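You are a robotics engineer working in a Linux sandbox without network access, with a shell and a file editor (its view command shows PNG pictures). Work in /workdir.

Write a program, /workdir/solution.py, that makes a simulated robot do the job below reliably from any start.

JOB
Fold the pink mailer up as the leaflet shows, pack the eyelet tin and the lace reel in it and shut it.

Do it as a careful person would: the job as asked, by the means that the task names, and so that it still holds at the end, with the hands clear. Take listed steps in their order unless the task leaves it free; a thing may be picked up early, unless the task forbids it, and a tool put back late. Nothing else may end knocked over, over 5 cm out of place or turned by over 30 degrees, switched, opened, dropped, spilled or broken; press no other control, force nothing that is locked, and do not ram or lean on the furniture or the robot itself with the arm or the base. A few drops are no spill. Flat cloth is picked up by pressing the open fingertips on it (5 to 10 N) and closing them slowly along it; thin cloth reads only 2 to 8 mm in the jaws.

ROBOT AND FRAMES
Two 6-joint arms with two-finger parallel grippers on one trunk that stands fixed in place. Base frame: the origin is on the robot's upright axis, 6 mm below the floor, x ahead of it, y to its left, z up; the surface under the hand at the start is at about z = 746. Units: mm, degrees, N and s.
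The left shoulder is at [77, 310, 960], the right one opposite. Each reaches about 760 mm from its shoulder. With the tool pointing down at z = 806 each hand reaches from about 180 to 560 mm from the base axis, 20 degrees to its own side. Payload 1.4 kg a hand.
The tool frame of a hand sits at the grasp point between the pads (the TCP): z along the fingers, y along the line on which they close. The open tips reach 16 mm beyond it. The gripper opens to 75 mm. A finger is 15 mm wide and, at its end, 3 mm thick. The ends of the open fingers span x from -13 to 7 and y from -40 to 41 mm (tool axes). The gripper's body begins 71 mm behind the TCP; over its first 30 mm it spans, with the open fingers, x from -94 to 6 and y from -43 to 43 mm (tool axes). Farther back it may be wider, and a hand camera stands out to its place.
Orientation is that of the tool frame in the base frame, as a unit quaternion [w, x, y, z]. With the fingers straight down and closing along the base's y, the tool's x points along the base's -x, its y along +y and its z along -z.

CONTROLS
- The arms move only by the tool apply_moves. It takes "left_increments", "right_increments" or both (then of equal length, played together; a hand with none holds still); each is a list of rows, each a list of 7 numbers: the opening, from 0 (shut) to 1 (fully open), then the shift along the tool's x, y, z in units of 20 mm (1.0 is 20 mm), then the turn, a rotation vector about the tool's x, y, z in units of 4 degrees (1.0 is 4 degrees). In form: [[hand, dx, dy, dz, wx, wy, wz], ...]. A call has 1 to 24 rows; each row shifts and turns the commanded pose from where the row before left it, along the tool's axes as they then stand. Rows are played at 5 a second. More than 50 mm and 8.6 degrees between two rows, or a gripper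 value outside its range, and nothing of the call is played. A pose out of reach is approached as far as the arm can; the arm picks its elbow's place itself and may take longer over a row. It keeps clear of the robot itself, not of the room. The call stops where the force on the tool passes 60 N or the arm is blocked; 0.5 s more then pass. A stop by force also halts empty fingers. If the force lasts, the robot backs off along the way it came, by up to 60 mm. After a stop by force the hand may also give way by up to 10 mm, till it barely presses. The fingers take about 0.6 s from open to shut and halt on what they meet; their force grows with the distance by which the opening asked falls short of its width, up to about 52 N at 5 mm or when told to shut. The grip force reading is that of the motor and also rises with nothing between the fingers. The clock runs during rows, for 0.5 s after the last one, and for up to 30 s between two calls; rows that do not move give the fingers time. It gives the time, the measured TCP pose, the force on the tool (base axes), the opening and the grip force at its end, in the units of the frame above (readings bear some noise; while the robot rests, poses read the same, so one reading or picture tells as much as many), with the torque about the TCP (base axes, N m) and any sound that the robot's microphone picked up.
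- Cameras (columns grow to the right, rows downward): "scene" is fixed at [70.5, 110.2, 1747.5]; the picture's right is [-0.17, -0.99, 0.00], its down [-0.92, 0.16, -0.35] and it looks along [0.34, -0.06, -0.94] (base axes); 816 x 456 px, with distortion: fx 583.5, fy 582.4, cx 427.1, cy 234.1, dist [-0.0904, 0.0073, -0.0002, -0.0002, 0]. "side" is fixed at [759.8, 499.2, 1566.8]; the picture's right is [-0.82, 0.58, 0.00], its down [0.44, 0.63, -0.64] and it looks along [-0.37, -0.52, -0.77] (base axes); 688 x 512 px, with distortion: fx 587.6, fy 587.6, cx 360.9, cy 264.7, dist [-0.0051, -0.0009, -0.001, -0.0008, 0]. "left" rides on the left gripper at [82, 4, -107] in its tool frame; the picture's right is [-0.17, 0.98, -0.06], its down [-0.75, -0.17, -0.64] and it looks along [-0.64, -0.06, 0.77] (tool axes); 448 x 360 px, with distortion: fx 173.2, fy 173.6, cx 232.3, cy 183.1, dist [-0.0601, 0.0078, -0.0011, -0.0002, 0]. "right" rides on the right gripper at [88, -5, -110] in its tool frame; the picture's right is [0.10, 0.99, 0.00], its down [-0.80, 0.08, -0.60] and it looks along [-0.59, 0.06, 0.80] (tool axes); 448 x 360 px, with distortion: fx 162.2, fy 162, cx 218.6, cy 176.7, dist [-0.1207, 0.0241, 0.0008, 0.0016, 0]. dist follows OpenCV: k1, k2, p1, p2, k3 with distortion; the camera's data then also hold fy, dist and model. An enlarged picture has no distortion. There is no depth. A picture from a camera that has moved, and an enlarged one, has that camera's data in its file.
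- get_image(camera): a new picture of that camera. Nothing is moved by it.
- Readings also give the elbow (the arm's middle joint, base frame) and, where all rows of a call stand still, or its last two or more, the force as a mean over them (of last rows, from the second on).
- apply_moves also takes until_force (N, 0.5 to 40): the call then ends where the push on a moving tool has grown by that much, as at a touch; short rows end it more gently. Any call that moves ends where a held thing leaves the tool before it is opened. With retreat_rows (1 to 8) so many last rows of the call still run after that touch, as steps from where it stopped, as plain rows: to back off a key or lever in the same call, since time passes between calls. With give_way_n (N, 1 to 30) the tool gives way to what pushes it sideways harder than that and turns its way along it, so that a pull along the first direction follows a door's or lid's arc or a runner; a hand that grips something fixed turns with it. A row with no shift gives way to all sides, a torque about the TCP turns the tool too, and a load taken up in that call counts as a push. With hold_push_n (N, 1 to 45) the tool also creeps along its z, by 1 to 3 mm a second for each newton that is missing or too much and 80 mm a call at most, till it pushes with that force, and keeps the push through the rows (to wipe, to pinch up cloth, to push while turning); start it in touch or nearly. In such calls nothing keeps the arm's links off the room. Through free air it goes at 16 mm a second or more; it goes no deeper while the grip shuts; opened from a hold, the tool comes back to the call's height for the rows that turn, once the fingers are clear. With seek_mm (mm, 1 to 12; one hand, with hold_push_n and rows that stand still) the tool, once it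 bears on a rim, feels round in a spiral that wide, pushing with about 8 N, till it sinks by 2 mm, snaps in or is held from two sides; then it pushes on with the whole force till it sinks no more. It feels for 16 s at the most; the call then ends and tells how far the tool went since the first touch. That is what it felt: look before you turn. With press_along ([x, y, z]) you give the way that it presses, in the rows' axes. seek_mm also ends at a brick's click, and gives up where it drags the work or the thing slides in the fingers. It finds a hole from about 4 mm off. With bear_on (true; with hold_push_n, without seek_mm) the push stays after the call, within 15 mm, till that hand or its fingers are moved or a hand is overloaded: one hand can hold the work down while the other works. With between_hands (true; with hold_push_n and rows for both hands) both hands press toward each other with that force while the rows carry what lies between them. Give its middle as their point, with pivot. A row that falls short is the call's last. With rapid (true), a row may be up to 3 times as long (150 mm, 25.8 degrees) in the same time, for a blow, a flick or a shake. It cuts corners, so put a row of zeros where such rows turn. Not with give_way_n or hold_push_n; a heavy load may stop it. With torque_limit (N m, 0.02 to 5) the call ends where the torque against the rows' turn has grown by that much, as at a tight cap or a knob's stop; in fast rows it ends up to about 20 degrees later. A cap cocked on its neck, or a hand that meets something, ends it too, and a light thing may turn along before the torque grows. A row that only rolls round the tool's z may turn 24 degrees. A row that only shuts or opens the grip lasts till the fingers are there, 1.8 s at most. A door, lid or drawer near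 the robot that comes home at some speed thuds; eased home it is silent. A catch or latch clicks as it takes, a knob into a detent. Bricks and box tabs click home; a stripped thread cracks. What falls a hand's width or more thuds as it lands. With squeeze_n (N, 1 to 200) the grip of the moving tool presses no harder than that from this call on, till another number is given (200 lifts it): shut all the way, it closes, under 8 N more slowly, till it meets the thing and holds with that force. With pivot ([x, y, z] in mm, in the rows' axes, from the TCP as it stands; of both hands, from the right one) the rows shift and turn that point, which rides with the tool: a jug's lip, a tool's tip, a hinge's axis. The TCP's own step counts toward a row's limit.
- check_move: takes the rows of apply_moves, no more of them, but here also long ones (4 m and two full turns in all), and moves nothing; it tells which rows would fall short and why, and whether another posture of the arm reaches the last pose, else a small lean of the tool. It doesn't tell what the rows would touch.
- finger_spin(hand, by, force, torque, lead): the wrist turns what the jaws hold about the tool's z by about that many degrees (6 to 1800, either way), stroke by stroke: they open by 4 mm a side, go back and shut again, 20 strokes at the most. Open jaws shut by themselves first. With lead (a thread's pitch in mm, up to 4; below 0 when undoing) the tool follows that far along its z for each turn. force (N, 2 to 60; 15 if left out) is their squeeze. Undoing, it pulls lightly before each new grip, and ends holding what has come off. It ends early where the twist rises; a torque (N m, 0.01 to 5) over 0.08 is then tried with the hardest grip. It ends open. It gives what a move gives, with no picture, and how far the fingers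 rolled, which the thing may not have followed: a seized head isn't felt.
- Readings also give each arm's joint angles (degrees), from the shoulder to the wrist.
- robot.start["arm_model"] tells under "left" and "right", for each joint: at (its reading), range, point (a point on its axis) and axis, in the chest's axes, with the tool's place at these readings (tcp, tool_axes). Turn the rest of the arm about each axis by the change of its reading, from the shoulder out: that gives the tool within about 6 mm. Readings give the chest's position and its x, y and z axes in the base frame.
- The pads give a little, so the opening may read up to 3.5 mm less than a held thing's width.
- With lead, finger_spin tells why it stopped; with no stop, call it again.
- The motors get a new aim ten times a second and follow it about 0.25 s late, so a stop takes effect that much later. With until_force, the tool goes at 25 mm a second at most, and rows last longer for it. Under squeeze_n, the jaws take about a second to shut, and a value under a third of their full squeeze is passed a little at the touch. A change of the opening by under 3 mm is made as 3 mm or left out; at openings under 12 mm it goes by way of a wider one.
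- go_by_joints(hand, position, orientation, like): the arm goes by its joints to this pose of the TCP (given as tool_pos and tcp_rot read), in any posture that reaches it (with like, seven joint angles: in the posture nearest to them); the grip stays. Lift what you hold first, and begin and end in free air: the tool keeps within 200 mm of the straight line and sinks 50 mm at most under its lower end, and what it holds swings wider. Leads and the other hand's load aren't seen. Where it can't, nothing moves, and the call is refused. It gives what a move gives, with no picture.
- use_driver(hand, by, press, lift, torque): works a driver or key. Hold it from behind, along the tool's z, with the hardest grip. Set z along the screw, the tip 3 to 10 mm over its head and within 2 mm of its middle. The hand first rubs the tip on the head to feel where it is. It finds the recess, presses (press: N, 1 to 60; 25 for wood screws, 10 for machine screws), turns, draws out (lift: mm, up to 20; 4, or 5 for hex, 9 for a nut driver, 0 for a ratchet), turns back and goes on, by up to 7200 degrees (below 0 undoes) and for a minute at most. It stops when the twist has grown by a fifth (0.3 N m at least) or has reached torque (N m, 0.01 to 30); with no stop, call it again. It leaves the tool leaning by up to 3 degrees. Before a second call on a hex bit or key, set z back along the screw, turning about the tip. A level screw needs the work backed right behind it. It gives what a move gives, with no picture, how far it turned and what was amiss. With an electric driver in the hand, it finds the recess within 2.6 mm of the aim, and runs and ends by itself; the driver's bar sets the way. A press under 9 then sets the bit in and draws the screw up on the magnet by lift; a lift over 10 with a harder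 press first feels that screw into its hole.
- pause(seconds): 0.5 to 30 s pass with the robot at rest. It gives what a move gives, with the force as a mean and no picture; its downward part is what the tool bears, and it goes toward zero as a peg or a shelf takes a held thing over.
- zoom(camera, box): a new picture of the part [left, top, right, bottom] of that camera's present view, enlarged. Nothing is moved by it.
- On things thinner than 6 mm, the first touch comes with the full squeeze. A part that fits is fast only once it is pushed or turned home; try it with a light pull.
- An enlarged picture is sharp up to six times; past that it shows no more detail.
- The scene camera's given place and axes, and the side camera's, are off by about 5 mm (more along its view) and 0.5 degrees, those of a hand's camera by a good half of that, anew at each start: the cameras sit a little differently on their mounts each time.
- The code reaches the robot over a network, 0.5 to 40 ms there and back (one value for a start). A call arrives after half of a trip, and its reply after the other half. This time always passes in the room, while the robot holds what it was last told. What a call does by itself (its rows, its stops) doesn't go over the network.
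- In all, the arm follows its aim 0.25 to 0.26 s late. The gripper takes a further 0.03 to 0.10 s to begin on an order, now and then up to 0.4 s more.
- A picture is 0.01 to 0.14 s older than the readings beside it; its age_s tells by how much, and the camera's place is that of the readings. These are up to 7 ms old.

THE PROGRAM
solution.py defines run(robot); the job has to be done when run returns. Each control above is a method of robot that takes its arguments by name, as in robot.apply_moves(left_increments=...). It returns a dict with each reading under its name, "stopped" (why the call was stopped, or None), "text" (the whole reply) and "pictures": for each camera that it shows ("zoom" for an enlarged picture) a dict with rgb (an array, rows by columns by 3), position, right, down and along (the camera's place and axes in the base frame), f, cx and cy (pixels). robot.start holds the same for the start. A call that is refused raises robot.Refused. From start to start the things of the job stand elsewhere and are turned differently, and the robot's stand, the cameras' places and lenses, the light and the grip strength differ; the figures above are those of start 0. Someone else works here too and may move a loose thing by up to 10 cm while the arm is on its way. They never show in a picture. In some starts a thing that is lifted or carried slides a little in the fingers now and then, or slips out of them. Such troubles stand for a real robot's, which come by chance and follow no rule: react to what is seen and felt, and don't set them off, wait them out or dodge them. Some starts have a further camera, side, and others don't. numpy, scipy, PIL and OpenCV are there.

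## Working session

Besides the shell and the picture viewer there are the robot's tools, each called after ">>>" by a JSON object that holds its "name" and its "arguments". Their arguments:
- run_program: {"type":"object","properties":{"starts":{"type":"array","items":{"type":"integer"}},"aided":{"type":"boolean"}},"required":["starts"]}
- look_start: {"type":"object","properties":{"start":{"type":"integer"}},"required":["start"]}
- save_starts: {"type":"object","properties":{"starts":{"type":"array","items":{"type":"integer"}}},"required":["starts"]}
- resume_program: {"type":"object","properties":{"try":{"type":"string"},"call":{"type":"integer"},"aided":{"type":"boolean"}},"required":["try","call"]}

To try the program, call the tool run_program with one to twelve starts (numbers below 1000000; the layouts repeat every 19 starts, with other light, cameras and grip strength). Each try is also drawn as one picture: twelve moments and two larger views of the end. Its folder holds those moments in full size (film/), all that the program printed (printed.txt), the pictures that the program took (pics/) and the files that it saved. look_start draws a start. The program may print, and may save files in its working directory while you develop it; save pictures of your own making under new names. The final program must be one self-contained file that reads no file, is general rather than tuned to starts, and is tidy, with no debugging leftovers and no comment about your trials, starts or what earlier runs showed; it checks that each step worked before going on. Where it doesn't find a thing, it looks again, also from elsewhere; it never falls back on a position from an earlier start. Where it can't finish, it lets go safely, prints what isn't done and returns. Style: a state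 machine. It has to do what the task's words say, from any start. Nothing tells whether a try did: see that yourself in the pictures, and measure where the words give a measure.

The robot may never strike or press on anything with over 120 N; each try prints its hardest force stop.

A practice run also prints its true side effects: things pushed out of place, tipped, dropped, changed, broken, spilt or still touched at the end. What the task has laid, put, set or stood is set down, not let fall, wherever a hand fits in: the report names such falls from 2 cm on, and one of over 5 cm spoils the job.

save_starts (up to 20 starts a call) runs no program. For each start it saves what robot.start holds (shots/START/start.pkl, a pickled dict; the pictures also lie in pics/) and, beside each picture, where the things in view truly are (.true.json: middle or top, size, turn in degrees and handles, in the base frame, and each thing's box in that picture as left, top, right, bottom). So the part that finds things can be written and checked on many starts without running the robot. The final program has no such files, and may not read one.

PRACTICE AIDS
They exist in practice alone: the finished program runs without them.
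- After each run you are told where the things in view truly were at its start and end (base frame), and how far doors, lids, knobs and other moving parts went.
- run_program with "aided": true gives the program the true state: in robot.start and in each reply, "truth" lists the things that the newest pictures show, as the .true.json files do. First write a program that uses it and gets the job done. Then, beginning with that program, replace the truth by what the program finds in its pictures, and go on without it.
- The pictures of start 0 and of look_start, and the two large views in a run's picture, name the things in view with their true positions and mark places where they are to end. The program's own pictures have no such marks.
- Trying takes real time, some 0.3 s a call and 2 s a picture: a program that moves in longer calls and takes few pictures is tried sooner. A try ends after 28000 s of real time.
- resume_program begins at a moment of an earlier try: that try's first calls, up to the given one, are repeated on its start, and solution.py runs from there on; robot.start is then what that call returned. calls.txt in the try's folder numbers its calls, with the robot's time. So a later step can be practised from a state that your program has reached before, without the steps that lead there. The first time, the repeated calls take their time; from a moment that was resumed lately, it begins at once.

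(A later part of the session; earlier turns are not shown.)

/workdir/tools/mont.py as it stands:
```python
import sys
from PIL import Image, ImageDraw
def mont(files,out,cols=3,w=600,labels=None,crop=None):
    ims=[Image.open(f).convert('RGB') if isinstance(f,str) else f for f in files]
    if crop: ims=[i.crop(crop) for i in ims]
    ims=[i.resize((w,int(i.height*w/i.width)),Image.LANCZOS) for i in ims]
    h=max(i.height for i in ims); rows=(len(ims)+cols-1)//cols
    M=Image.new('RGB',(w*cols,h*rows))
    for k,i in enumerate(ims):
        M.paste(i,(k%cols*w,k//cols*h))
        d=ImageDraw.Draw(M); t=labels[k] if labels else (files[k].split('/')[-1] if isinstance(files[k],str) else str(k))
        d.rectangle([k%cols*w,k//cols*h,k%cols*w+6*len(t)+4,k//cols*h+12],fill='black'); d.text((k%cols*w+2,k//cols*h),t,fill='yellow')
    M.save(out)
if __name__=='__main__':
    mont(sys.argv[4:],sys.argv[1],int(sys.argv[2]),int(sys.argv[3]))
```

View /workdir/v/m.png

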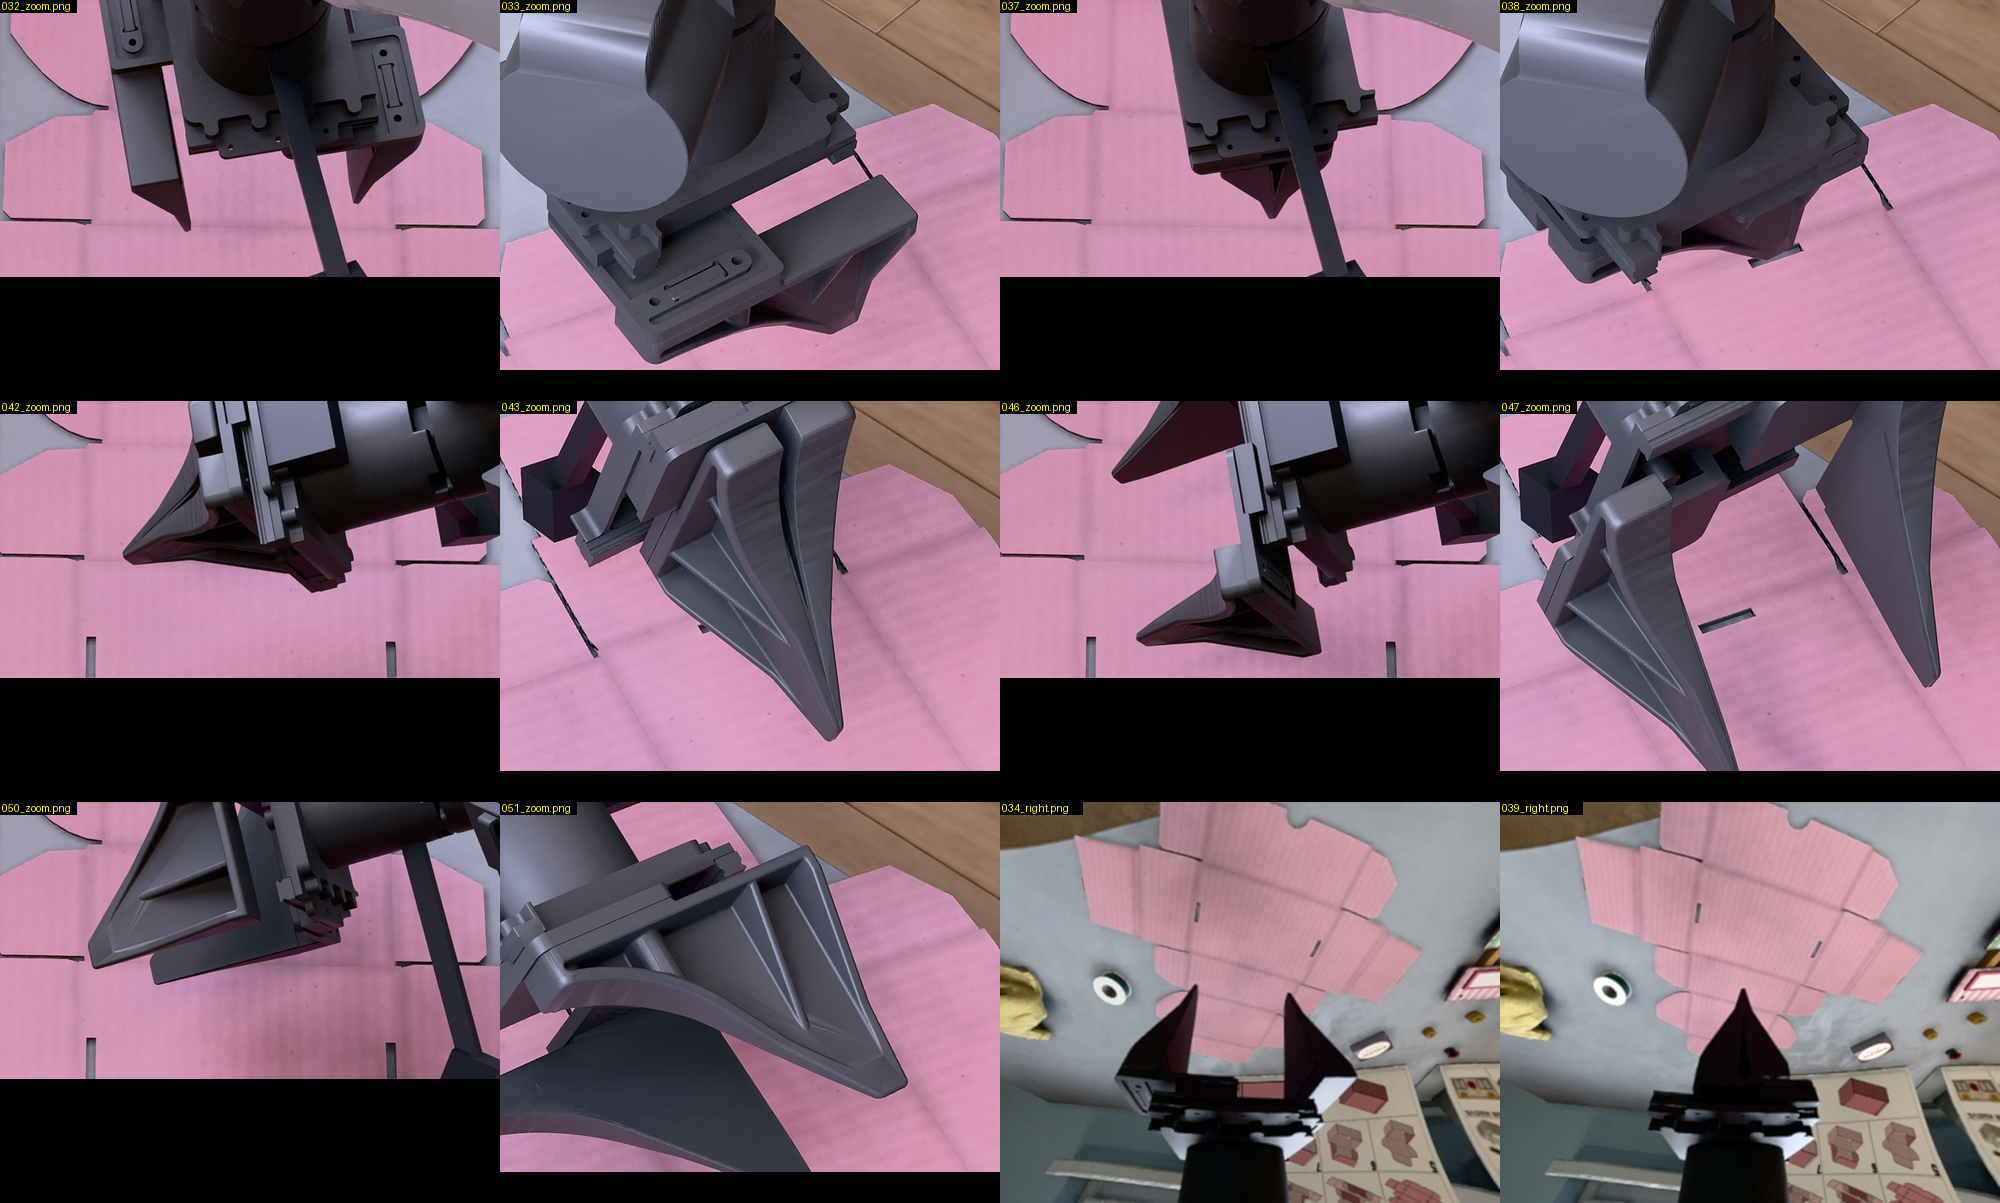

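```bash
cd /workdir && python3 - <<'E'
import pickle,numpy as np
np.set_printoptions(precision=2,suppress=True,linewidth=200)
from scipy.spatial.transform import Rotation as Ro
for i in (0,1,5):
  s=pickle.load(open(f'shots/{i}/start.pkl','rb'))
  for h in ('left','right'):
    m=s['arm_model'][h]; idx=[0,1,3,4,5,6]
    P=np.array(m['point'])[idx]; A=np.array(m['axis'])[idx]; q=np.array(m['at'])[idx]; t=np.array(m['tcp']); T=np.array(m['tool_axes'])
    q0=np.array([0,0,90,0,90,0])
    for j in range(6):
        R=Ro.from_rotvec(A[j]/np.linalg.norm(A[j])*np.radians(q0[j]-q[j])).as_matrix()
        P[j+1:]=(P[j+1:]-P[j])@R.T+P[j]; A[j+1:]=A[j+1:]@R.T; t=R@(t-P[j])+P[j]; T=T@R.T
    if i==0: print(h,P.tolist() and P,A,t,T,sep='\n')
    else: print(h,P.ravel(),t,s['chest position'])
for i in range(19):
  s=pickle.load(open(f'shots/{i}/start.pkl','rb'))
  o=[]
  for h in ('left','right'):
    q=s[h+'_tcp_rot']; R=Ro.from_quat([*q[1:],q[0]]).as_matrix(); c=s['pictures'][h]
    o+=[np.round(s[h+'_tool_pos']),np.round(R.T@(c['position']-s[h+'_tool_pos'])),round(c['f'])]
  print(i,*o,np.round(s['pictures']['side']['position']),round(s['pictures']['scene']['f']))
E
```

```text
left
[[ 60.   300.   -40.9 ]
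 [ 79.98 299.99   0.  ]
 [ 79.95 299.95 263.96]
 [324.93 299.96 324.05]
 [398.99 300.02 363.6 ]
 [434.24 300.03 324.13]]
[[ 0.  0. -1.]
 [-0.  1.  0.]
 [-0.  1.  0.]
 [-0.  1.  0.]
 [-0. -0.  1.]
 [-1. -0. -0.]]
[565.22 300.03 280.05]
[[ 0.  0. -1.]
 [-0.  1.  0.]
 [ 1.  0.  0.]]
right
[[  60.   -300.    -40.9 ]
 [  79.96 -299.96   -0.  ]
 [  80.   -299.94  263.98]
 [ 324.99 -300.    324.03]
 [ 398.99 -299.94  363.53]
 [ 434.29 -300.    324.06]]
[[ 0.  0.  1.]
 [-0.  1.  0.]
 [-0.  1.  0.]
 [-0.  1.  0.]
 [ 0.  0. -1.]
 [ 1.  0.  0.]]
[ 565.22 -299.97  280.04]
[[ 0. -0. -1.]
 [-0.  1. -0.]
 [ 1.  0.  0.]]
left [ 60.   300.   -40.9   80.03 299.97  -0.    80.01 300.02 264.04 325.   300.03 324.02 399.03 299.99 363.52 434.3  300.07 324.05] [565.33 300.04 280.01] [0.0, 0.0, 959.9]
right [  60.   -300.    -40.9    80.01 -299.93    0.     80.   -300.    264.03  325.01 -299.93  324.03  399.03 -300.    363.56  434.31 -299.98  324.05] [ 565.29 -300.03  280.1 ] [0.0, 0.0, 959.9]
left [ 60.   300.   -40.9   80.03 299.93  -0.    80.08 300.02 263.98 324.99 300.05 323.96 399.02 300.   363.46 434.29 300.03 324.02] [565.33 300.01 280.01] [0.1, 0.2, 960.0]
right [  60.   -300.    -40.9    80.01 -299.97    0.     80.   -300.    263.99  324.96 -299.99  324.01  399.01 -300.03  363.5   434.26 -299.96  324.  ] [ 565.26 -299.93  280.06] [0.1, 0.2, 960.0]
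0 [267. 458. 956.] [  82.    3. -107.] 173 [ 351. -180.  957.] [  87.   -5. -109.] 162 [ 760.  499. 1567.] 584
1 [346. 261. 952.] [  79.    3. -108.] 162 [270. -47. 952.] [  84.  -10. -105.] 155 [  97. -925. 1505.] 494
2 [302. 390. 980.] [  80.    4. -108.] 166 [ 313. -240. 1028.] [  78.   -2. -105.] 158 [ -68. -789. 1701.] 589
3 [296. 413. 954.] [  83.    2. -107.] 196 [ 220. -505. 1002.] [  81.   -5. -110.] 162 [ 673.  659. 1482.] 562
4 [258. 471. 981.] [  82.    9. -110.] 169 [ 268. -455. 1014.] [  78.   -2. -106.] 202 [ 475.  696. 1584.] 539
5 [357. 366. 944.] [  90.    2. -111.] 161 [ 398. -399.  938.] [  86.   -6. -107.] 170 [ 787. -344. 1617.] 572
6 [202. 520. 999.] [  86.    8. -110.] 181 [ 303. -390.  949.] [  79.  -12. -105.] 210 [ 561. -681. 1476.] 613
7 [377. 445. 946.] [  82.   11. -107.] 181 [ 273. -191. 1023.] [  78.   -8. -108.] 241 [ 758.  383. 1632.] 461
8 [231. 607. 951.] [  83.    3. -109.] 174 [ 305. -382.  965.] [  76.   -5. -105.] 159 [ -10. -557. 1974.] 577
9 [314. 360. 946.] [  88.    8. -112.] 169 [ 282. -275. 1010.] [  77.  -11. -107.] 193 [  84.  683. 1889.] 501
10 [309. 549. 949.] [  78.    9. -108.] 162 [ 276. -448. 1006.] [  84.  -12. -108.] 171 [ 269.  727. 1597.] 464
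11 [310. 120. 954.] [  82.    7. -107.] 244 [ 333. -210.  953.] [  81.  -11. -104.] 179 [ 720.  558. 1387.] 527
12 [367. 461. 942.] [  81.    7. -111.] 181 [ 224. -502.  980.] [  84.  -11. -107.] 171 [ 728.  524. 1576.] 572
13 [313. 309. 956.] [  85.    4. -107.] 164 [ 303. -392.  973.] [  74.   -7. -104.] 184 [ 794. -658. 1396.] 524
14 [352. 181. 948.] [  87.    7. -110.] 183 [ 353. -491.  949.] [  82.   -9. -104.] 215 [ 903. -321. 1588.] 538
15 [353. 177. 956.] [  79.   13. -111.] 148 [ 302. -134.  956.] [  77.   -5. -106.] 184 [ 683.  524. 1474.] 511
16 [333. 523. 947.] [  84.    4. -110.] 165 [ 260. -467.  971.] [  83.  -10. -105.] 169 [ 776. -722. 1460.] 601
17 [ 239.  486. 1011.] [  83.    6. -108.] 148 [ 354. -489.  947.] [  84.   -7. -107.] 187 [ -62. -577. 1543.] 475
18 [313. 542. 946.] [  78.   10. -107.] 156 [ 303. -140.  979.] [  79.  -11. -104.] 160 [-225. -455. 1352.] 589
```

```bash
cd /workdir && mkdir -p src exp && cat > src/a_kin.py <<'E'
import cv2
import numpy as np
from scipy.optimize import least_squares
from scipy.spatial.transform import Rotation

HANDS = ('left', 'right')
SIGN = {'left': 1, 'right': -1}
OTHER = {'left': 'right', 'right': 'left'}
EX, EY, EZ = np.eye(3)
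DOWN = np.diag([-1.0, 1.0, -1.0])


# ---------------------------------------------------------------- geometry

def vec(*values):
    return np.array(values, float)


def unit(v):
    v = np.asarray(v, float)
    return v / (np.linalg.norm(v, axis=-1, keepdims=True) + 1e-12)


def turn(degrees):
    """Rotation matrix of a rotation vector given in degrees."""
    return cv2.Rodrigues(np.radians(np.asarray(degrees, float)))[0]


def turn_of(matrix):
    return np.degrees(Rotation.from_matrix(matrix).as_rotvec())


def frame(rotation=np.eye(3), origin=(0, 0, 0)):
    pose = np.eye(4)
    pose[:3, :3] = rotation
    pose[:3, 3] = origin
    return pose


def inverse(pose):
    return frame(pose[:3, :3].T, -pose[:3, :3].T @ pose[:3, 3])


def apply(pose, points):
    return np.asarray(points, float) @ pose[:3, :3].T + pose[:3, 3]


def about(point, degrees):
    """The motion that turns by a rotation vector about a point."""
    rotation = turn(degrees)
    return frame(rotation, point - rotation @ point)


# ---------------------------------------------------------------- arm kinematics

WRIST = vec(-44, 0, -166.3)
JOINT_LOW = vec(-148, -88, 2, -88, 2, -118)
JOINT_HIGH = vec(173, 118, 175, 88, 178, 118)
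JOINT_HOME = vec(0, 0, 90, 0, 90, 0)


def chain(hand, q):
    """Tool pose, joint places and joint axes at the joint angles q."""
    s = SIGN[hand]
    links = [vec(60, 300 * s, 960), vec(20, 0, 0), vec(0, 0, 264), vec(245, 0, 60), vec(74, 0, 0), vec(0, 0, 0)]
    local_axes = [-s * EZ, EY, EY, EY, s * EZ, -s * EX]
    place, rotation, places, axes = np.zeros(3), np.eye(3), [], []
    for link, axis, angle in zip(links, local_axes, q - JOINT_HOME):
        place = place + rotation @ link
        places.append(place)
        axes.append(rotation @ axis)
        rotation = rotation @ turn(axis * angle)
    rotation = rotation @ np.column_stack([-EZ, EY, EX])
    return frame(rotation, place - rotation @ WRIST), np.array(places), np.array(axes)


def joints_for(hand, pose):
    """Joint angles for a tool pose, and how many degrees they stay inside their limits."""
    s = SIGN[hand]
    wrist = apply(pose, WRIST) - vec(60, 300 * s, 960)
    heading = np.degrees(np.arctan2(wrist[1], wrist[0]))
    tool = turn(-heading * EZ) @ pose[:3, :3]
    pitch = np.arctan2(-tool[2, 2], tool[0, 2])
    swing = np.degrees(np.arcsin(np.clip(tool[1, 2], -1, 1)))
    rest = turn(-swing * EZ) @ turn(-np.degrees(pitch) * EY) @ tool
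    roll = np.degrees(np.arctan2(rest[2, 1], rest[1, 1]))
    out = np.hypot(wrist[0], wrist[1]) - 20 - 74 * np.cos(pitch)
    up = wrist[2] + 74 * np.sin(pitch)
    upper, fore, span = 264.0, np.hypot(245, 60), np.hypot(out, up)
    bend = np.arccos(np.clip((span ** 2 - upper ** 2 - fore ** 2) / (2 * upper * fore), -1, 1))
    shoulder = np.degrees(np.arctan2(out, up) - np.arctan2(fore * np.sin(bend), upper + fore * np.cos(bend)))
    elbow = np.degrees(bend + np.arctan2(60, 245))
    q = vec(-s * heading, shoulder, elbow, np.degrees(pitch) - shoulder - elbow + 90, 90 + s * swing, -s * roll)
    return q, min(np.min(q - JOINT_LOW), np.min(JOINT_HIGH - q), (upper + fore - 8 - span) / 2)
E
cat > exp/lib0.py <<'E'

import pickle, time
np.set_printoptions(precision=1,suppress=True,linewidth=200)
def reading(r,h):
    q=r[h+'_tcp_rot']; return frame(Rotation.from_quat([q[1],q[2],q[3],q[0]]).as_matrix(),r[h+'_tool_pos'])
TIP=vec(0,0,16)
def blend(a,b,t):
    R=a[:3,:3]@turn(t*turn_of(a[:3,:3].T@b[:3,:3])); p=(1-t)*apply(a,TIP)+t*apply(b,TIP)
    return frame(R,p-R@TIP)
def tipat(p,R): return frame(R,np.array(p,float)-R@TIP)
class Rig:
    def __init__(s,robot):
        s.robot=robot; s.r=robot.start; s.cmd={h:reading(s.r,h) for h in HANDS}; s.g={h:s.r[h+'_gripper_width']/75 for h in HANDS}; s.log=[]; s.T={}
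    def go(s,v=30,w=7,g={},hold=0,opts={},**paths):
        n=max(len(p) for p in paths.values()); rows={h:[] for h in paths}; s.g.update(g)
        for i in range(n):
            k=1
            for h,p in paths.items():
                b=p[min(i,len(p)-1)]; d=inverse(s.cmd[h])@b
                k=max(k,int(np.ceil(np.linalg.norm(d[:3,3])/v)),int(np.ceil(np.linalg.norm(turn_of(d[:3,:3]))/w)))
            for h,p in paths.items():
                a=s.cmd[h]; b=p[min(i,len(p)-1)]
                for j in range(k):
                    c=blend(a,b,(j+1)/k); d=inverse(s.cmd[h])@c; s.cmd[h]=c
                    rows[h].append([float(np.clip(s.g[h],0,1)),*(d[:3,3]/20),*(turn_of(d[:3,:3])/4)])
        for h in rows: rows[h]+=[[float(np.clip(s.g[h],0,1)),0,0,0,0,0,0]]*hold
        for i in range(0,len(rows[h]),24):
            s.r=s.robot.apply_moves(**{h+'_increments':rows[h][i:i+24] for h in rows},**opts)
            if s.r['stopped']: print('STOPPED',s.r['stopped']); break
        return s.r
    def zoom(s,c,box=None,p=None,half=None):
        k=s.robot.start['pictures'][c]
        if box is None:
            d=np.array(p)-k['position']; z=d@k['along']
            u=k['cx']+k['f']*(d@k['right'])/z; v=k['cy']+k['f']*(d@k['down'])/z; a=half*k['f']/z; box=[u-a,v-a,u+a,v+a]
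        r=s.robot.zoom(camera=c,box=[float(b) for b in box]); s.truth(r); return r['pictures']['zoom']
    def pic(s,c):
        r=s.robot.get_image(camera=c); s.truth(r); return r['pictures'][c]
    def truth(s,r):
        s.last={t['name']:t for t in r.get('truth',[])}; s.T.update(s.last)
E
cat > exp/cal1.py <<'E'
def run(robot):
    G=Rig(robot); G.truth(robot.start); m=G.T['pink mailer']; M=frame(turn(EZ*(m['yaw']+90)),m['centre'])
    rng=np.random.default_rng(1); data=[]
    park={h:tipat([230,430*SIGN[h],930],DOWN) for h in HANDS}
    G.go(left=[park['left']],right=[park['right']],g=dict(left=0,right=0))
    fixed=[G.zoom(c,p=apply(M,[70,0,0]),half=210) for c in ('scene','side')]
    if abs(m['centre'][0]-334)<2:
        for p in [(0,150),(0,-150),(-70,60),(-70,-60),(80,60),(80,-60),(160,60),(160,-60),(230,0)]:
            fixed.append(G.zoom('scene',p=apply(M,[*p,0]),half=60))
    for h in HANDS:
        k=0
        while k<22:
            p=apply(M,[rng.uniform(-40,120),rng.uniform(-60,130)*SIGN[h],rng.uniform(40,130)])
            R=turn([SIGN[h]*rng.uniform(-55,10),rng.uniform(-35,20),0])@turn(EZ*(rng.uniform(-110,40)*SIGN[h]))@DOWN
            T=tipat(p,R)
            if min(joints_for(h,blend(G.cmd[h],T,t))[1] for t in (.25,.5,.75,1))<5: continue
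            k+=1; r=G.go(**{h:[T]},g={h:(k%3)/2},hold=2)
            data.append(dict(h=h,cmd=T,r={a:b for a,b in r.items() if a!='truth'},pic=G.pic(h)))
            if k<4: print(joints_for(h,reading(r,h))[0],r[h+'_joint angles'])
            if k<4: data[-1]['z']=G.zoom(h,box=[150,110,300,230])
            if k<9: data[-1]['fixed']=[G.zoom(c,p=apply(T,[-20,0,-30]),half=90) for c in ('scene','side')]
        G.go(**{h:[park[h]]})
    pickle.dump(dict(data=data,fixed=fixed,truth=G.T),open('cal.pkl','wb'))
E
cat src/a_kin.py exp/lib0.py exp/cal1.py > solution.py
```

```text
(no output)
```

>>> {"name": "run_program", "arguments": {"starts": [0,17], "aided": true}}

```text
start 0: the program ran to its end; ended at 137 s after 140 calls; force stops 0; side effects: none; picture: runs/004_start0/film.png
truly, at the start (base frame, mm): pink mailer middle [334.0, -16.0, 748.0], turned -101.0 degrees; eyelet tin middle [511.0, 215.0, 754.0], turned -42.0 degrees; pink mailer inside top [338.0, -17.0, 749.0], turned -101.0 degrees; lace reel middle [435.0, -224.0, 755.0], turned 5.0 degrees; spacer strip middle [227.0, 436.0, 759.0], turned 12.0 degrees; board rest middle [239.0, 494.0, 752.0], turned -6.0 degrees; spacer strip middle [240.0, 534.0, 759.0], turned -12.0 degrees; spacer strip middle [237.0, 389.0, 759.0], turned 12.0 degrees; pink mailer right inner wall middle [301.0, -189.0, 748.0], turned to -0.0 degrees (shut 90.0, open 0.0); pink mailer right wall top middle [307.0, -157.0, 748.0], turned to -0.0 degrees (shut 90.0, open 0.0); spacer strip middle [178.0, 485.0, 755.0], turned -26.0 degrees; pink mailer right back ear middle [393.0, -126.0, 748.0], turned to 0.0 degrees (shut 90.0, open 0.0); pink mailer right outer wall middle [314.0, -124.0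, 748.0], turned to -0.0 degrees (shut 90.0, open 0.0); book back board middle [359.0, 513.0, 769.0], turned -78.0 degrees; spacer strip middle [197.0, 577.0, 756.0], turned 12.0 degrees; pink mailer right lid wing middle [472.0, -134.0, 748.0], turned to 0.0 degrees (shut 90.0, open 0.0)
truly, at the end (base frame, mm): pink mailer middle [334.0, -16.0, 748.0], turned -101.0 degrees; eyelet tin middle [511.0, 215.0, 754.0], turned -42.0 degrees; pink mailer inside top [338.0, -17.0, 749.0], turned -101.0 degrees; lace reel middle [435.0, -224.0, 755.0], turned 5.0 degrees; spacer strip middle [227.0, 436.0, 759.0], turned 12.0 degrees; spacer strip middle [237.0, 389.0, 759.0], turned 12.0 degrees; board rest middle [239.0, 494.0, 752.0], turned -6.0 degrees; spacer strip middle [178.0, 485.0, 755.0], turned -26.0 degrees; spacer strip middle [240.0, 534.0, 759.0], turned -12.0 degrees; book page middle [276.0, 301.0, 760.0], turned -78.0 degrees; spacer strip middle [197.0, 577.0, 756.0], turned 12.0 degrees; board rest middle [316.0, 310.0, 751.0], turned -78.0 degrees; book back board middle [359.0, 513.0, 769.0], turned -78.0 degrees; book page middle [356.0, 318.0, 760.0], turned -78.0 degrees; thumb nut middle [421.0, 359.0, 752.0], turned 143.0 degrees; pink mailer right inner wall middle [301.0, -189.0, 748.0], turned to -0.0 degrees (shut 90.0, open 0.0)
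truly, parts that move: pink mailer right inner wall turns from 90 (shut) to 0 (open) degrees: -0 at the start, -0 to -0 on the way, -0 at the end; pink mailer right wall top turns from 90 (shut) to 0 (open) degrees: -0 at the start, -0 to -0 on the way, -0 at the end; pink mailer right back ear turns from 90 (shut) to 0 (open) degrees: 0 at the start, 0 to 0 on the way, 0 at the end; pink mailer right outer wall turns from 90 (shut) to 0 (open) degrees: -0 at the start, -0 to -0 on the way, -0 at the end; pink mailer right lid wing turns from 90 (shut) to 0 (open) degrees: 0 at the start, 0 to 0 on the way, 0 at the end; pink mailer left outer wall turns from 90 (shut) to 0 (open) degrees: -0 at the start, -0 to -0 on the way, -0 at the end; pink mailer left back ear turns from 90 (shut) to 0 (open) degrees: 0 at the start, 0 to 0 on the way, 0 at the end; pink mailer left wall top turns from 90 (shut) to 0 (open) degrees: -0 at the start, -0 to -0 on the way, -0 at the end
[ 39.4  35.6  97.3  37.6 105.8  -7.9] [39.4, 35.6, 0.0, 97.3, 37.6, 105.9, -7.9]
[23.7 46.3 83.7 29.1 40.3  4. ] [23.7, 46.3, 0.0, 83.7, 29.1, 40.3, 3.9]
[ 36.2  13.1 134.   -3.8  85.9 -11. ] [36.3, 13.1, 0.0, 134.1, -3.8, 85.9, -11.0]
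[ 37.4  22.8 112.   37.5  89.5 -49.8] [37.4, 22.7, 0.0, 112.1, 37.5, 89.5, -49.7]
[ 36.3  32.3  98.9  25.4 105.8  32.7] [36.3, 32.3, 0.0, 98.9, 25.3, 105.8, 32.7]
[ 44.   24.3 112.1  33.6  99.4  79.6] [44.0, 24.3, 0.0, 112.0, 33.6, 99.4, 79.6]

start 17: the program ran to its end; ended at 133 s after 131 calls; force stops 0; side effects: none; picture: runs/004_start17/film.png
truly, at the start (base frame, mm): pink mailer middle [390.0, 85.0, 742.0], turned -95.0 degrees; eyelet tin middle [589.0, 230.0, 749.0], turned 172.0 degrees; pink mailer inside top [394.0, 85.0, 743.0], turned -95.0 degrees; lace reel middle [491.0, -199.0, 750.0], turned -46.0 degrees; yellow baby t-shirt middle [426.0, -413.0, 762.0], its own corners (two of the hem, then the upper outer ends) [[362.0, -489.0, 742.0], [412.0, -477.0, 762.0], [516.0, -497.0, 743.0], [393.0, -319.0, 741.0]], the middle of its top edge [511.0, -447.0, 749.0], 26% lying open; spacer strip middle [402.0, 521.0, 753.0], turned -3.0 degrees; spacer strip middle [400.0, 478.0, 747.0], turned -1.0 degrees; spacer strip middle [404.0, 564.0, 753.0], turned -3.0 degrees; book page middle [373.0, 369.0, 754.0], turned -80.0 degrees; spacer strip middle [406.0, 606.0, 753.0], turned -3.0 degrees; board rest middle [409.0, 585.0, 746.0], turned 15.0 degrees; board rest middle [420.0, 376.0, 746.0], turned -80.0 degrees; spacer strip middle [408.0, 649.0, 753.0], turned -3.0 degrees; book page middle [467.0, 384.0, 754.0], turned -80.0 degrees; pink mailer left inner wall middle [406.0, 260.0, 742.0], turned to -0.0 degrees (shut 90.0, open 0.0); pink mailer left wall top middle [403.0, 227.0, 742.0], turned to -0.0 degrees (shut 90.0, open 0.0)
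truly, at the end (base frame, mm): pink mailer middle [384.0, 91.0, 742.0], turned -97.0 degrees; eyelet tin middle [589.0, 230.0, 749.0], turned 172.0 degrees; pink mailer inside top [388.0, 90.0, 743.0], turned -97.0 degrees; lace reel middle [491.0, -199.0, 750.0], turned -46.0 degrees; book page middle [373.0, 369.0, 754.0], turned -80.0 degrees; spacer strip middle [400.0, 478.0, 747.0], turned -1.0 degrees; yellow baby t-shirt middle [426.0, -413.0, 762.0], its own corners (two of the hem, then the upper outer ends) [[362.0, -489.0, 742.0], [412.0, -477.0, 762.0], [516.0, -497.0, 743.0], [393.0, -319.0, 741.0]], the middle of its top edge [511.0, -447.0, 749.0], 26% lying open; spacer strip middle [402.0, 521.0, 753.0], turned -3.0 degrees; board rest middle [420.0, 376.0, 746.0], turned -80.0 degrees; spacer strip middle [404.0, 564.0, 753.0], turned -3.0 degrees; board rest middle [409.0, 585.0, 746.0], turned 15.0 degrees; book page middle [467.0, 384.0, 754.0], turned -80.0 degrees; spacer strip middle [406.0, 606.0, 753.0], turned -3.0 degrees; pink mailer left inner wall middle [407.0, 265.0, 742.0], turned to -0.0 degrees (shut 90.0, open 0.0); pink mailer left front ear middle [319.0, 196.0, 742.0], turned to 0.0 degrees (shut 90.0, open 0.0); pink mailer left wall top middle [403.0, 232.0, 742.0], turned to -0.0 degrees (shut 90.0, open 0.0)
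truly, parts that move: pink mailer left inner wall turns from 90 (shut) to 0 (open) degrees: -0 at the start, -0 to -0 on the way, -0 at the end; pink mailer left wall top turns from 90 (shut) to 0 (open) degrees: -0 at the start, -0 to -0 on the way, -0 at the end; pink mailer left front ear turns from 90 (shut) to 0 (open) degrees: -0 at the start, -0 to -0 on the way, 0 at the end; pink mailer left outer wall turns from 90 (shut) to 0 (open) degrees: -0 at the start, -0 to -0 on the way, 0 at the end; pink mailer left back ear turns from 90 (shut) to 0 (open) degrees: 0 at the start, 0 to 0 on the way, 0 at the end; pink mailer back wall turns from 90 (shut) to 0 (open) degrees: -0 at the start, -0 to -0 on the way, -0 at the end; pink mailer left lid wing turns from 90 (shut) to 0 (open) degrees: 0 at the start, 0 to 0 on the way, 0 at the end; pink mailer front wall turns from 90 (shut) to 0 (open) degrees: 0 at the start, 0 to 0 on the way, 0 at the end
[ 23.   31.3 106.1  28.7 102.8 -24.5] [23.0, 31.3, 0.0, 106.2, 28.7, 102.7, -24.5]
[  9.1  56.2  65.   55.7  37.2 -19.3] [9.1, 56.3, 0.0, 64.9, 55.8, 37.1, -19.3]
[ 15.   13.1 134.7  -1.7  73.2 -28.7] [15.1, 13.1, 0.0, 134.7, -1.8, 73.3, -28.7]
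[ 44.   40.9  94.9  11.3  90.1 -45.5] [44.0, 40.9, 0.0, 95.0, 11.1, 90.0, -45.5]
[ 43.   47.3  72.1  52.1  89.8 -45.2] [43.0, 47.3, 0.0, 72.1, 52.1, 89.8, -45.2]
[ 41.8  62.   46.6  49.1 108.   38.3] [41.8, 61.9, 0.0, 46.8, 48.9, 108.0, 38.3]
```

```bash
cd /workdir && cat > tools/flatfit.py <<'E'
import sys,pickle; sys.path.insert(0,'/workdir/src'); sys.path.insert(0,'/workdir/tools')
from a_kin import *
from scipy.ndimage import map_coordinates, gaussian_filter
np.set_printoptions(precision=1,suppress=True,linewidth=200)
def reading(r,h):
    q=r[h+'_tcp_rot']; return frame(Rotation.from_quat([q[1],q[2],q[3],q[0]]).as_matrix(),r[h+'_tool_pos'])
def campose(c):
    R=np.column_stack([c['right'],c['down'],c['along']]); U,_,V=np.linalg.svd(R); return frame(U@V,c['position'])
def proj(c,P):
    x=P[...,0]/P[...,2]; y=P[...,1]/P[...,2]
    if 'dist' in c:
        k1,k2,p1,p2,k3=c['dist']; r=x*x+y*y; g=1+k1*r+k2*r*r+k3*r**3
        x,y=x*g+2*p1*x*y+p2*(r+2*x*x),y*g+p1*(r+2*y*y)+2*p2*x*y
    return np.stack([c['cx']+c['f']*x,c['cy']+c.get('fy',c['f'])*y],-1)
HALF=[(-110.5,11),(-110.5,75),(-108,75),(-107.5,94.5),(-92.5,120),(-56,120),(-52.5,116),None,(-50.5,122),(-50.5,140),(-46.5,140),(-43.5,205.5),(-10,205.5),None,(10,205.5),(43.5,205.5),(46.5,140),(50.5,140),(50.5,122),None,(52.5,116),(56,120),(92.5,120),(107.5,94.5),None,(121,92),(134,106),(153,119.5),(181.5,119.5),(198.5,67),(205.5,67),(205.5,62.5),(240,62.5),(247.8,61),(254.5,56.5),(259,49.8),(260.5,42),(260.5,0)]
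def samples(step=3):
    P=[];N=[];I=[]
    for i,(a,b) in enumerate(zip(HALF,HALF[1:])):
        if a is None or b is None: continue
        a=vec(*a,0);b=vec(*b,0);L=np.linalg.norm(b-a)
        if L<6: continue
        d=(b-a)/L;n=vec(-d[1],d[0],0)
        for t in np.arange(2,L-1.9,step):
            for s in (1,-1): P.append((a+t*d)*[1,s,1]);N.append(n*[1,s,1]);I.append((i,t/L))
    return np.array(P),np.array(N),np.array(I)
def pinkness(rgb):
    f=gaussian_filter(rgb.astype('f4'),(.7,.7,0)); return (f[...,0]-f[...,1])+0.6*np.minimum(f[...,2]-f[...,1],0)*2
def fit(c,T,ranges=(25,15,8,4,3,3),step=3):
    P0,N,I=samples(step); pk=pinkness(c['rgb']); lum=c['rgb'].astype('f4').mean(-1); H,W=pk.shape
    for rg in ranges:
        eye=inverse(T)[:3,3]; P=P0+[0,0,1.5]
        C=apply(T,P); u=proj(c,C); 
        t=unit(proj(c,apply(T,P+np.cross(N,EZ)))-u); n=np.stack([-t[:,1],t[:,0]],-1); n*=np.sign(((proj(c,apply(T,P+N))-u)*n).sum(-1))[:,None]
        s=np.arange(-rg-3,rg+3.01,.25); S=u[:,None]+n[:,None]*s[:,None]
        ok=(C[:,2]>20)&(np.hypot(C[:,0],C[:,1])<1.5*C[:,2])&(S[...,0].min(1)>0)&(S[...,0].max(1)<W-1)&(S[...,1].min(1)>0)&(S[...,1].max(1)<H-1)
        v=map_coordinates(pk,[S[...,1],S[...,0]],order=1); l=map_coordinates(lum,[S[...,1],S[...,0]],order=1)
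        g=-gaussian_filter(v,(0,2),order=(0,1))[:,12:-12]; j=g.argmax(1); ar=np.arange(len(j))
        ok&=(v[ar,j]-v[ar,j+24]>20)&(l[ar,j+24]>60)&(v[ar,j]>25)
        tgt=u+n*s[j+12][:,None]
        f=lambda x:((proj(c,apply(T@frame(turn(x[:3]),x[3:]),P[ok]))-tgt[ok])*n[ok]).sum(-1)
        if ok.sum()<20: return None
        r=least_squares(f,np.zeros(6),loss='cauchy',f_scale=max(.5,rg/6)); T=T@frame(turn(r.x[:3]),r.x[3:])
    sc=((proj(c,apply(T,P+N))-proj(c,apply(T,P)))*n).sum(-1)
    return T,r.fun,ok,-r.fun/sc[ok],I[ok],((eye-P)*N).sum(-1)[ok]/np.linalg.norm(eye-P,axis=1)[ok]
def draw(c,T,k=2):
    im=cv2.resize(c['rgb'],None,fx=k,fy=k,interpolation=cv2.INTER_CUBIC); P=samples()[0]+[0,0,1.5]; C=apply(T,P); C=C[C[:,2]>10]
    for u in proj(c,C):
        if abs(u).max()<5000: cv2.circle(im,(int((u[0]+.5)*k),int((u[1]+.5)*k)),1,(0,255,0),-1)
    return im
E
cat > tools/t1.py <<'E'
from flatfit import *
from mont import *
for run in ('004_start0','004_start17'):
    D=pickle.load(open(f'runs/{run}/cal.pkl','rb')); m=D['truth']['pink mailer']
    if run=='004_start17': m=dict(yaw=-95,centre=[390,85,742])
    M=frame(turn(EZ*(m['yaw']+90)),m['centre'])
    for c in D['fixed'][:2]:
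        o=fit(c,inverse(campose(c))@M); W=campose(c)@o[0]; print(W[:3,3],turn_of(W[:3,:3]),np.median(abs(o[1])),o[2].sum())
    ims=[]; res=[]
    for d in D['data']:
        c=d['pic']; h=d['h']; o=fit(c,inverse(campose(c))@M)
        if o is None: continue
        T=reading(d['r'],h); X=inverse(T)@campose(c); Tt=M@inverse(o[0])@inverse(X)
        d['true']=Tt; d['X']=X; d['camM']=inverse(o[0]); d['q']=np.array(d['r'][h+'_joint angles'])[[0,1,3,4,5,6]]; d['ok']=np.median(abs(o[1]))<.3 and o[2].sum()>80
        if run=='004_start0': print(h[0],o[2].sum(),'%.2f'%np.median(abs(o[1])),'dp',Tt[:3,3]-T[:3,3],'dr',turn_of(Tt[:3,:3]@T[:3,:3].T),'tool',turn_of(T[:3,:3].T@Tt[:3,:3]),'dq',joints_for(h,Tt)[0]-joints_for(h,T)[0])
        ims.append(Image.fromarray(draw(c,o[0])))
        if d['ok']: res.append(np.c_[o[4],o[3],o[5]])
    pickle.dump(D,open(f'v/{run}.pkl','wb'))
    if run=='004_start0': mont(ims[::5][:8],'v/m.png',4,450)
    res=np.concatenate(res)
    print([(HALF[int(i)],round(np.median(res[res[:,0]==i,2]),1).item()) for i in np.unique(res[:,0])])
E
python3 tools/t1.py
```

```text
[335.9 -19.7 749.1] [ -0.1  -0.1 -10.7] 0.24776522040548354 415
[326.9 -23.9 744.3] [ -0.5   0.3 -11. ] 0.24820931986725464 426
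l 234 0.01 dp [-1.6 -4.4  2.3] dr [-0.5 -3.  -1.1] tool [-1.7 -2.7  0.5] dq [ 1.3 -2.   3.2 -3.8  1.6 -0.1]
l 213 0.25 dp [-5.6 -4.6 -2. ] dr [ 0.4 -4.5 -0.9] tool [-1.6 -1.4  4. ] dq [ 1.4 -2.8  4.9 -5.5  2.2 -0.6]
l 338 0.22 dp [-2.8 -3.3  6.6] dr [-0.  -3.6 -0.3] tool [-2.  -2.5  1.7] dq [ 1.9 -2.2  2.6 -3.3  2.6 -0.1]
l 332 0.25 dp [-5.7 -4.2  2.3] dr [-0.3 -4.1 -0.7] tool [ 2.2 -2.   2.9] dq [ 1.8 -2.2  3.1 -4.3  2.4 -0.2]
l 192 0.21 dp [-7.  -4.5  4.9] dr [ 0.7 -4.  -0.8] tool [ 1.8 -2.   3.1] dq [ 1.5 -2.5  3.8 -4.5  2.  -0.8]
l 289 0.24 dp [-5.4 -4.8 -1.3] dr [-1.3 -3.3 -1.6] tool [ 2.6 -2.2  1.8] dq [ 1.3 -3.5  6.3 -6.1  1.3 -0.4]
l 303 0.24 dp [-6.8 -4.   0.2] dr [ 0.1 -4.3 -0.8] tool [ 0.6 -2.1  3.8] dq [ 1.7 -2.3  3.5 -5.1  2.  -0. ]
l 218 0.01 dp [-4.3 -4.3  0.8] dr [-0.5 -3.7 -1. ] tool [ 0.9 -3.   2.2] dq [ 1.4 -2.7  4.3 -4.8  1.9 -0.3]
l 279 0.25 dp [-3.5 -5.3  3.1] dr [-0.4 -3.2 -1. ] tool [ 1.3 -2.9  1. ] dq [ 2.  -2.1  2.5 -3.   2.   0.2]
l 323 0.24 dp [-5.2 -7.1  1.5] dr [-0.8 -2.9 -0.8] tool [-1. -3.  0.] dq [ 2.1 -1.4  2.2 -2.8  2.1  0.9]
l 189 0.22 dp [-8.9 -4.3 -0.6] dr [ 0.  -4.5 -1. ] tool [ 0.8 -1.8  4.2] dq [ 1.2 -2.8  5.1 -5.9  1.6 -0.7]
l 340 0.24 dp [-0.3 -2.6  0.2] dr [ 0.5 -4.3 -1.1] tool [-2.8  0.2  3.4] dq [ 1.  -3.   4.7 -5.2  1.9 -0.4]
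l 180 0.01 dp [-3.9 -3.3  4.2] dr [-0.5 -4.  -0.1] tool [-2.1 -2.   2.8] dq [ 1.4 -2.2  3.9 -4.7  2.6 -0.7]
l 206 0.01 dp [-5.5 -4.7  5.5] dr [-0.1 -3.9 -0.1] tool [-1.1 -2.1  3.2] dq [ 1.8 -1.6  2.8 -4.   2.6 -1. ]
l 336 0.24 dp [-1.4 -4.9 -1.4] dr [-0.7 -3.5 -1.2] tool [-1.8 -2.8  1.7] dq [ 1.5 -2.1  3.3 -4.3  1.8  0.1]
l 294 0.25 dp [-1.5 -4.7  3.7] dr [-0.1 -4.1 -1. ] tool [-2.9 -0.8  3. ] dq [ 1.3 -2.7  4.  -4.7  2.  -0.5]
l 139 0.04 dp [-5.3 -2.7  4.1] dr [ 0.2 -4.  -0.2] tool [ 0.6 -2.4  3.2] dq [ 1.2 -1.9  3.5 -4.4  2.2 -1.1]
l 229 0.03 dp [-1.9 -3.8 -1.2] dr [-0.6 -3.9 -0.9] tool [-1.6 -2.6  2.6] dq [ 1.2 -2.7  5.1 -5.6  2.  -0.5]
l 314 0.24 dp [-2.1 -3.9  3.8] dr [ 0.4 -4.  -0.8] tool [-2.5 -1.8  2.8] dq [ 1.5 -2.7  3.5 -4.1  2.2 -0.3]
l 267 0.24 dp [-3.7 -5.6  3.2] dr [-0.5 -3.6 -0.4] tool [-0.3 -2.9  2.2] dq [ 2.1 -1.3  2.2 -3.6  2.9 -0.2]
l 236 0.02 dp [-5.2 -4.7 -0.3] dr [-0.4 -3.5 -1.7] tool [ 2.  -2.7  2. ] dq [ 1.2 -4.7  8.3 -6.9  1.2 -0.6]
l 248 0.24 dp [-1.6 -3.9  7.3] dr [-0.2 -3.5 -0.5] tool [-3.1 -0.7  1.6] dq [ 1.4 -1.6  2.4 -3.5  2.4 -0.5]
r 279 0.25 dp [  4.2 -10.1   2.1] dr [-3.8  0.2 -1.3] tool [0.  4.  0.9] dq [-0.4  1.6 -2.4  3.4  3.   0.6]
r 217 0.02 dp [ 0.6 -9.9 -1.8] dr [-3.1  0.  -1.5] tool [ 3.5  0.  -0.1] dq [-0.   0.7 -0.9  2.2  2.9  0.5]
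r 279 0.02 dp [  3.1 -12.1  -3.8] dr [-3.9 -0.9 -1.2] tool [ 2.7 -3.1  0.2] dq [-0.1  0.7 -0.5  2.   3.5  0.6]
r 277 0.01 dp [-0.8 -4.6 -7.9] dr [-3.1  1.8 -1.7] tool [ 3.4 -1.2  1.6] dq [ 0.4  0.6 -0.7  2.   3.2  1.1]
r 352 0.24 dp [ 1.9 -9.2 -4.2] dr [-3.4  1.7 -1.2] tool [1.5 3.2 1.9] dq [-0.4  1.8 -1.8  2.5  2.8  0.4]
r 234 0.22 dp [ 5.9 -9.9 -2.2] dr [-4.   0.7 -0.6] tool [1.3 3.4 2. ] dq [-0.5  2.1 -3.4  3.7  3.1  0.5]
r 234 0.01 dp [  4.5 -10.2   2.1] dr [-3.3 -0.4 -1.5] tool [ 1.9  3.  -0.6] dq [-0.5  1.1 -1.7  2.8  2.7  0. ]
r 320 0.24 dp [  2.2 -10.   -5.1] dr [-3.3  1.  -1.4] tool [2.5 2.6 0.9] dq [-0.4  1.3 -1.5  2.7  2.6 -0.1]
r 266 0.01 dp [  3.7 -10.9  -6.4] dr [-4.2  0.5 -1.4] tool [3.9 0.9 1.9] dq [-0.5  1.2 -1.5  2.9  3.3  0.3]
r 340 0.23 dp [ 1.3 -6.1 -2.6] dr [-3.7  2.1 -0.5] tool [-0.1  3.8  2. ] dq [ 0.3  2.2 -3.7  4.1  3.   0.7]
r 328 0.22 dp [  3.  -11.   -0.2] dr [-3.6  0.1 -1.2] tool [3.5 1.2 0.8] dq [-0.5  1.  -1.3  2.3  3.   0.4]
r 383 0.23 dp [  4.1 -11.6  -8.5] dr [-3.3 -0.6 -1.9] tool [ 2.7 -2.8  0. ] dq [-0.2  0.7  0.   1.4  3.1  0.2]
r 292 0.24 dp [  7.7 -12.3   0.4] dr [-3.5 -0.6 -1.5] tool [0.8 3.7 0.1] dq [-1.   1.2 -1.5  2.7  2.6 -0.3]
r 273 0.24 dp [  1.9 -10.5  -8.4] dr [-4.  -0.3 -1.4] tool [ 3.1 -2.9  0.6] dq [ 0.1  0.7 -0.5  2.2  3.5  0.4]
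r 285 0.01 dp [  7.1 -13.2  -2.9] dr [-3.5 -0.3 -1.7] tool [1.9 3.4 0.3] dq [-1.   1.2 -1.3  2.6  2.5 -0.3]
r 210 0.23 dp [ 4.7 -9.7 -1.6] dr [-3.9 -0.6 -1.1] tool [-0.2  4.   0.8] dq [-0.1  1.7 -2.2  3.2  3.1  0.4]
r 339 0.24 dp [ 4.8 -9.3 -5.2] dr [-3.   1.  -1.8] tool [-0.9  3.5  0.2] dq [-0.8  1.1 -1.8  3.5  1.8 -0.3]
r 321 0.24 dp [ 7.7 -9.6  2.5] dr [-3.6 -1.3 -1.1] tool [0.1 4.  0. ] dq [-0.6  1.5 -1.9  2.8  3.1  0.2]
r 285 0.24 dp [ 7.1 -8.7  2.6] dr [-3.7 -1.3 -0.7] tool [ 0.8  4.  -0.1] dq [-0.3  1.6 -2.1  3.   3.2  0.1]
r 304 0.20 dp [ 2.6 -5.7 -6.5] dr [-3.3  2.6 -1.3] tool [-1.4  3.5  2.3] dq [ 0.2  1.6 -3.2  4.8  2.8  0.4]
r 203 0.03 dp [ 0.7 -7.  -0.7] dr [-4.  -0.1 -0.3] tool [ 3.5 -1.9  0.9] dq [ 0.4  0.8 -1.6  2.5  3.5  1.2]
r 207 0.02 dp [ 3.9 -0.6 -9.8] dr [-2.   2.6 -2.5] tool [ 2.9 -1.8  2.2] dq [ 0.8  0.5 -0.9  2.4  3.5  1.2]
[((-110.5, 11), -0.2), ((-108, 75), 0.0), ((-107.5, 94.5), -0.0), ((-92.5, 120), 0.2), ((-50.5, 122), 0.2), ((-46.5, 140), 0.2), ((-43.5, 205.5), -0.0), ((10, 205.5), -0.0), ((43.5, 205.5), 0.0), ((50.5, 140), 0.0), ((56, 120), 0.1), ((92.5, 120), -0.0), ((121, 92), -0.3), ((134, 106), -0.0), ((153, 119.5), -0.0), ((181.5, 119.5), 0.0), ((198.5, 67), 0.7), ((205.5, 62.5), 0.4), ((240, 62.5), -0.3), ((247.8, 61), -0.8), ((254.5, 56.5), -0.6), ((259, 49.8), -0.0), ((260.5, 42), 0.0)]
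[390.7  84.6 739.5] [-0.1  0.4 -4.7] 0.2528377753119947 421
[386.9  89.5 744.2] [-0.1 -0.  -4.9] 0.16793827036729567 75
[((-110.5, 11), -0.0), ((-108, 75), 0.0), ((-107.5, 94.5), -0.0), ((-92.5, 120), 0.2), ((-50.5, 122), 0.3), ((-46.5, 140), 0.3), ((-43.5, 205.5), -0.0), ((10, 205.5), -0.0), ((43.5, 205.5), 0.3), ((50.5, 140), 0.2), ((56, 120), 0.2), ((92.5, 120), -0.0), ((121, 92), -0.0), ((134, 106), -0.0), ((153, 119.5), -0.0), ((181.5, 119.5), 0.0), ((198.5, 67), 0.6), ((205.5, 62.5), 0.4), ((240, 62.5), -0.3), ((247.8, 61), -0.8), ((254.5, 56.5), -0.8), ((259, 49.8), -0.0), ((260.5, 42), 0.0)]
```

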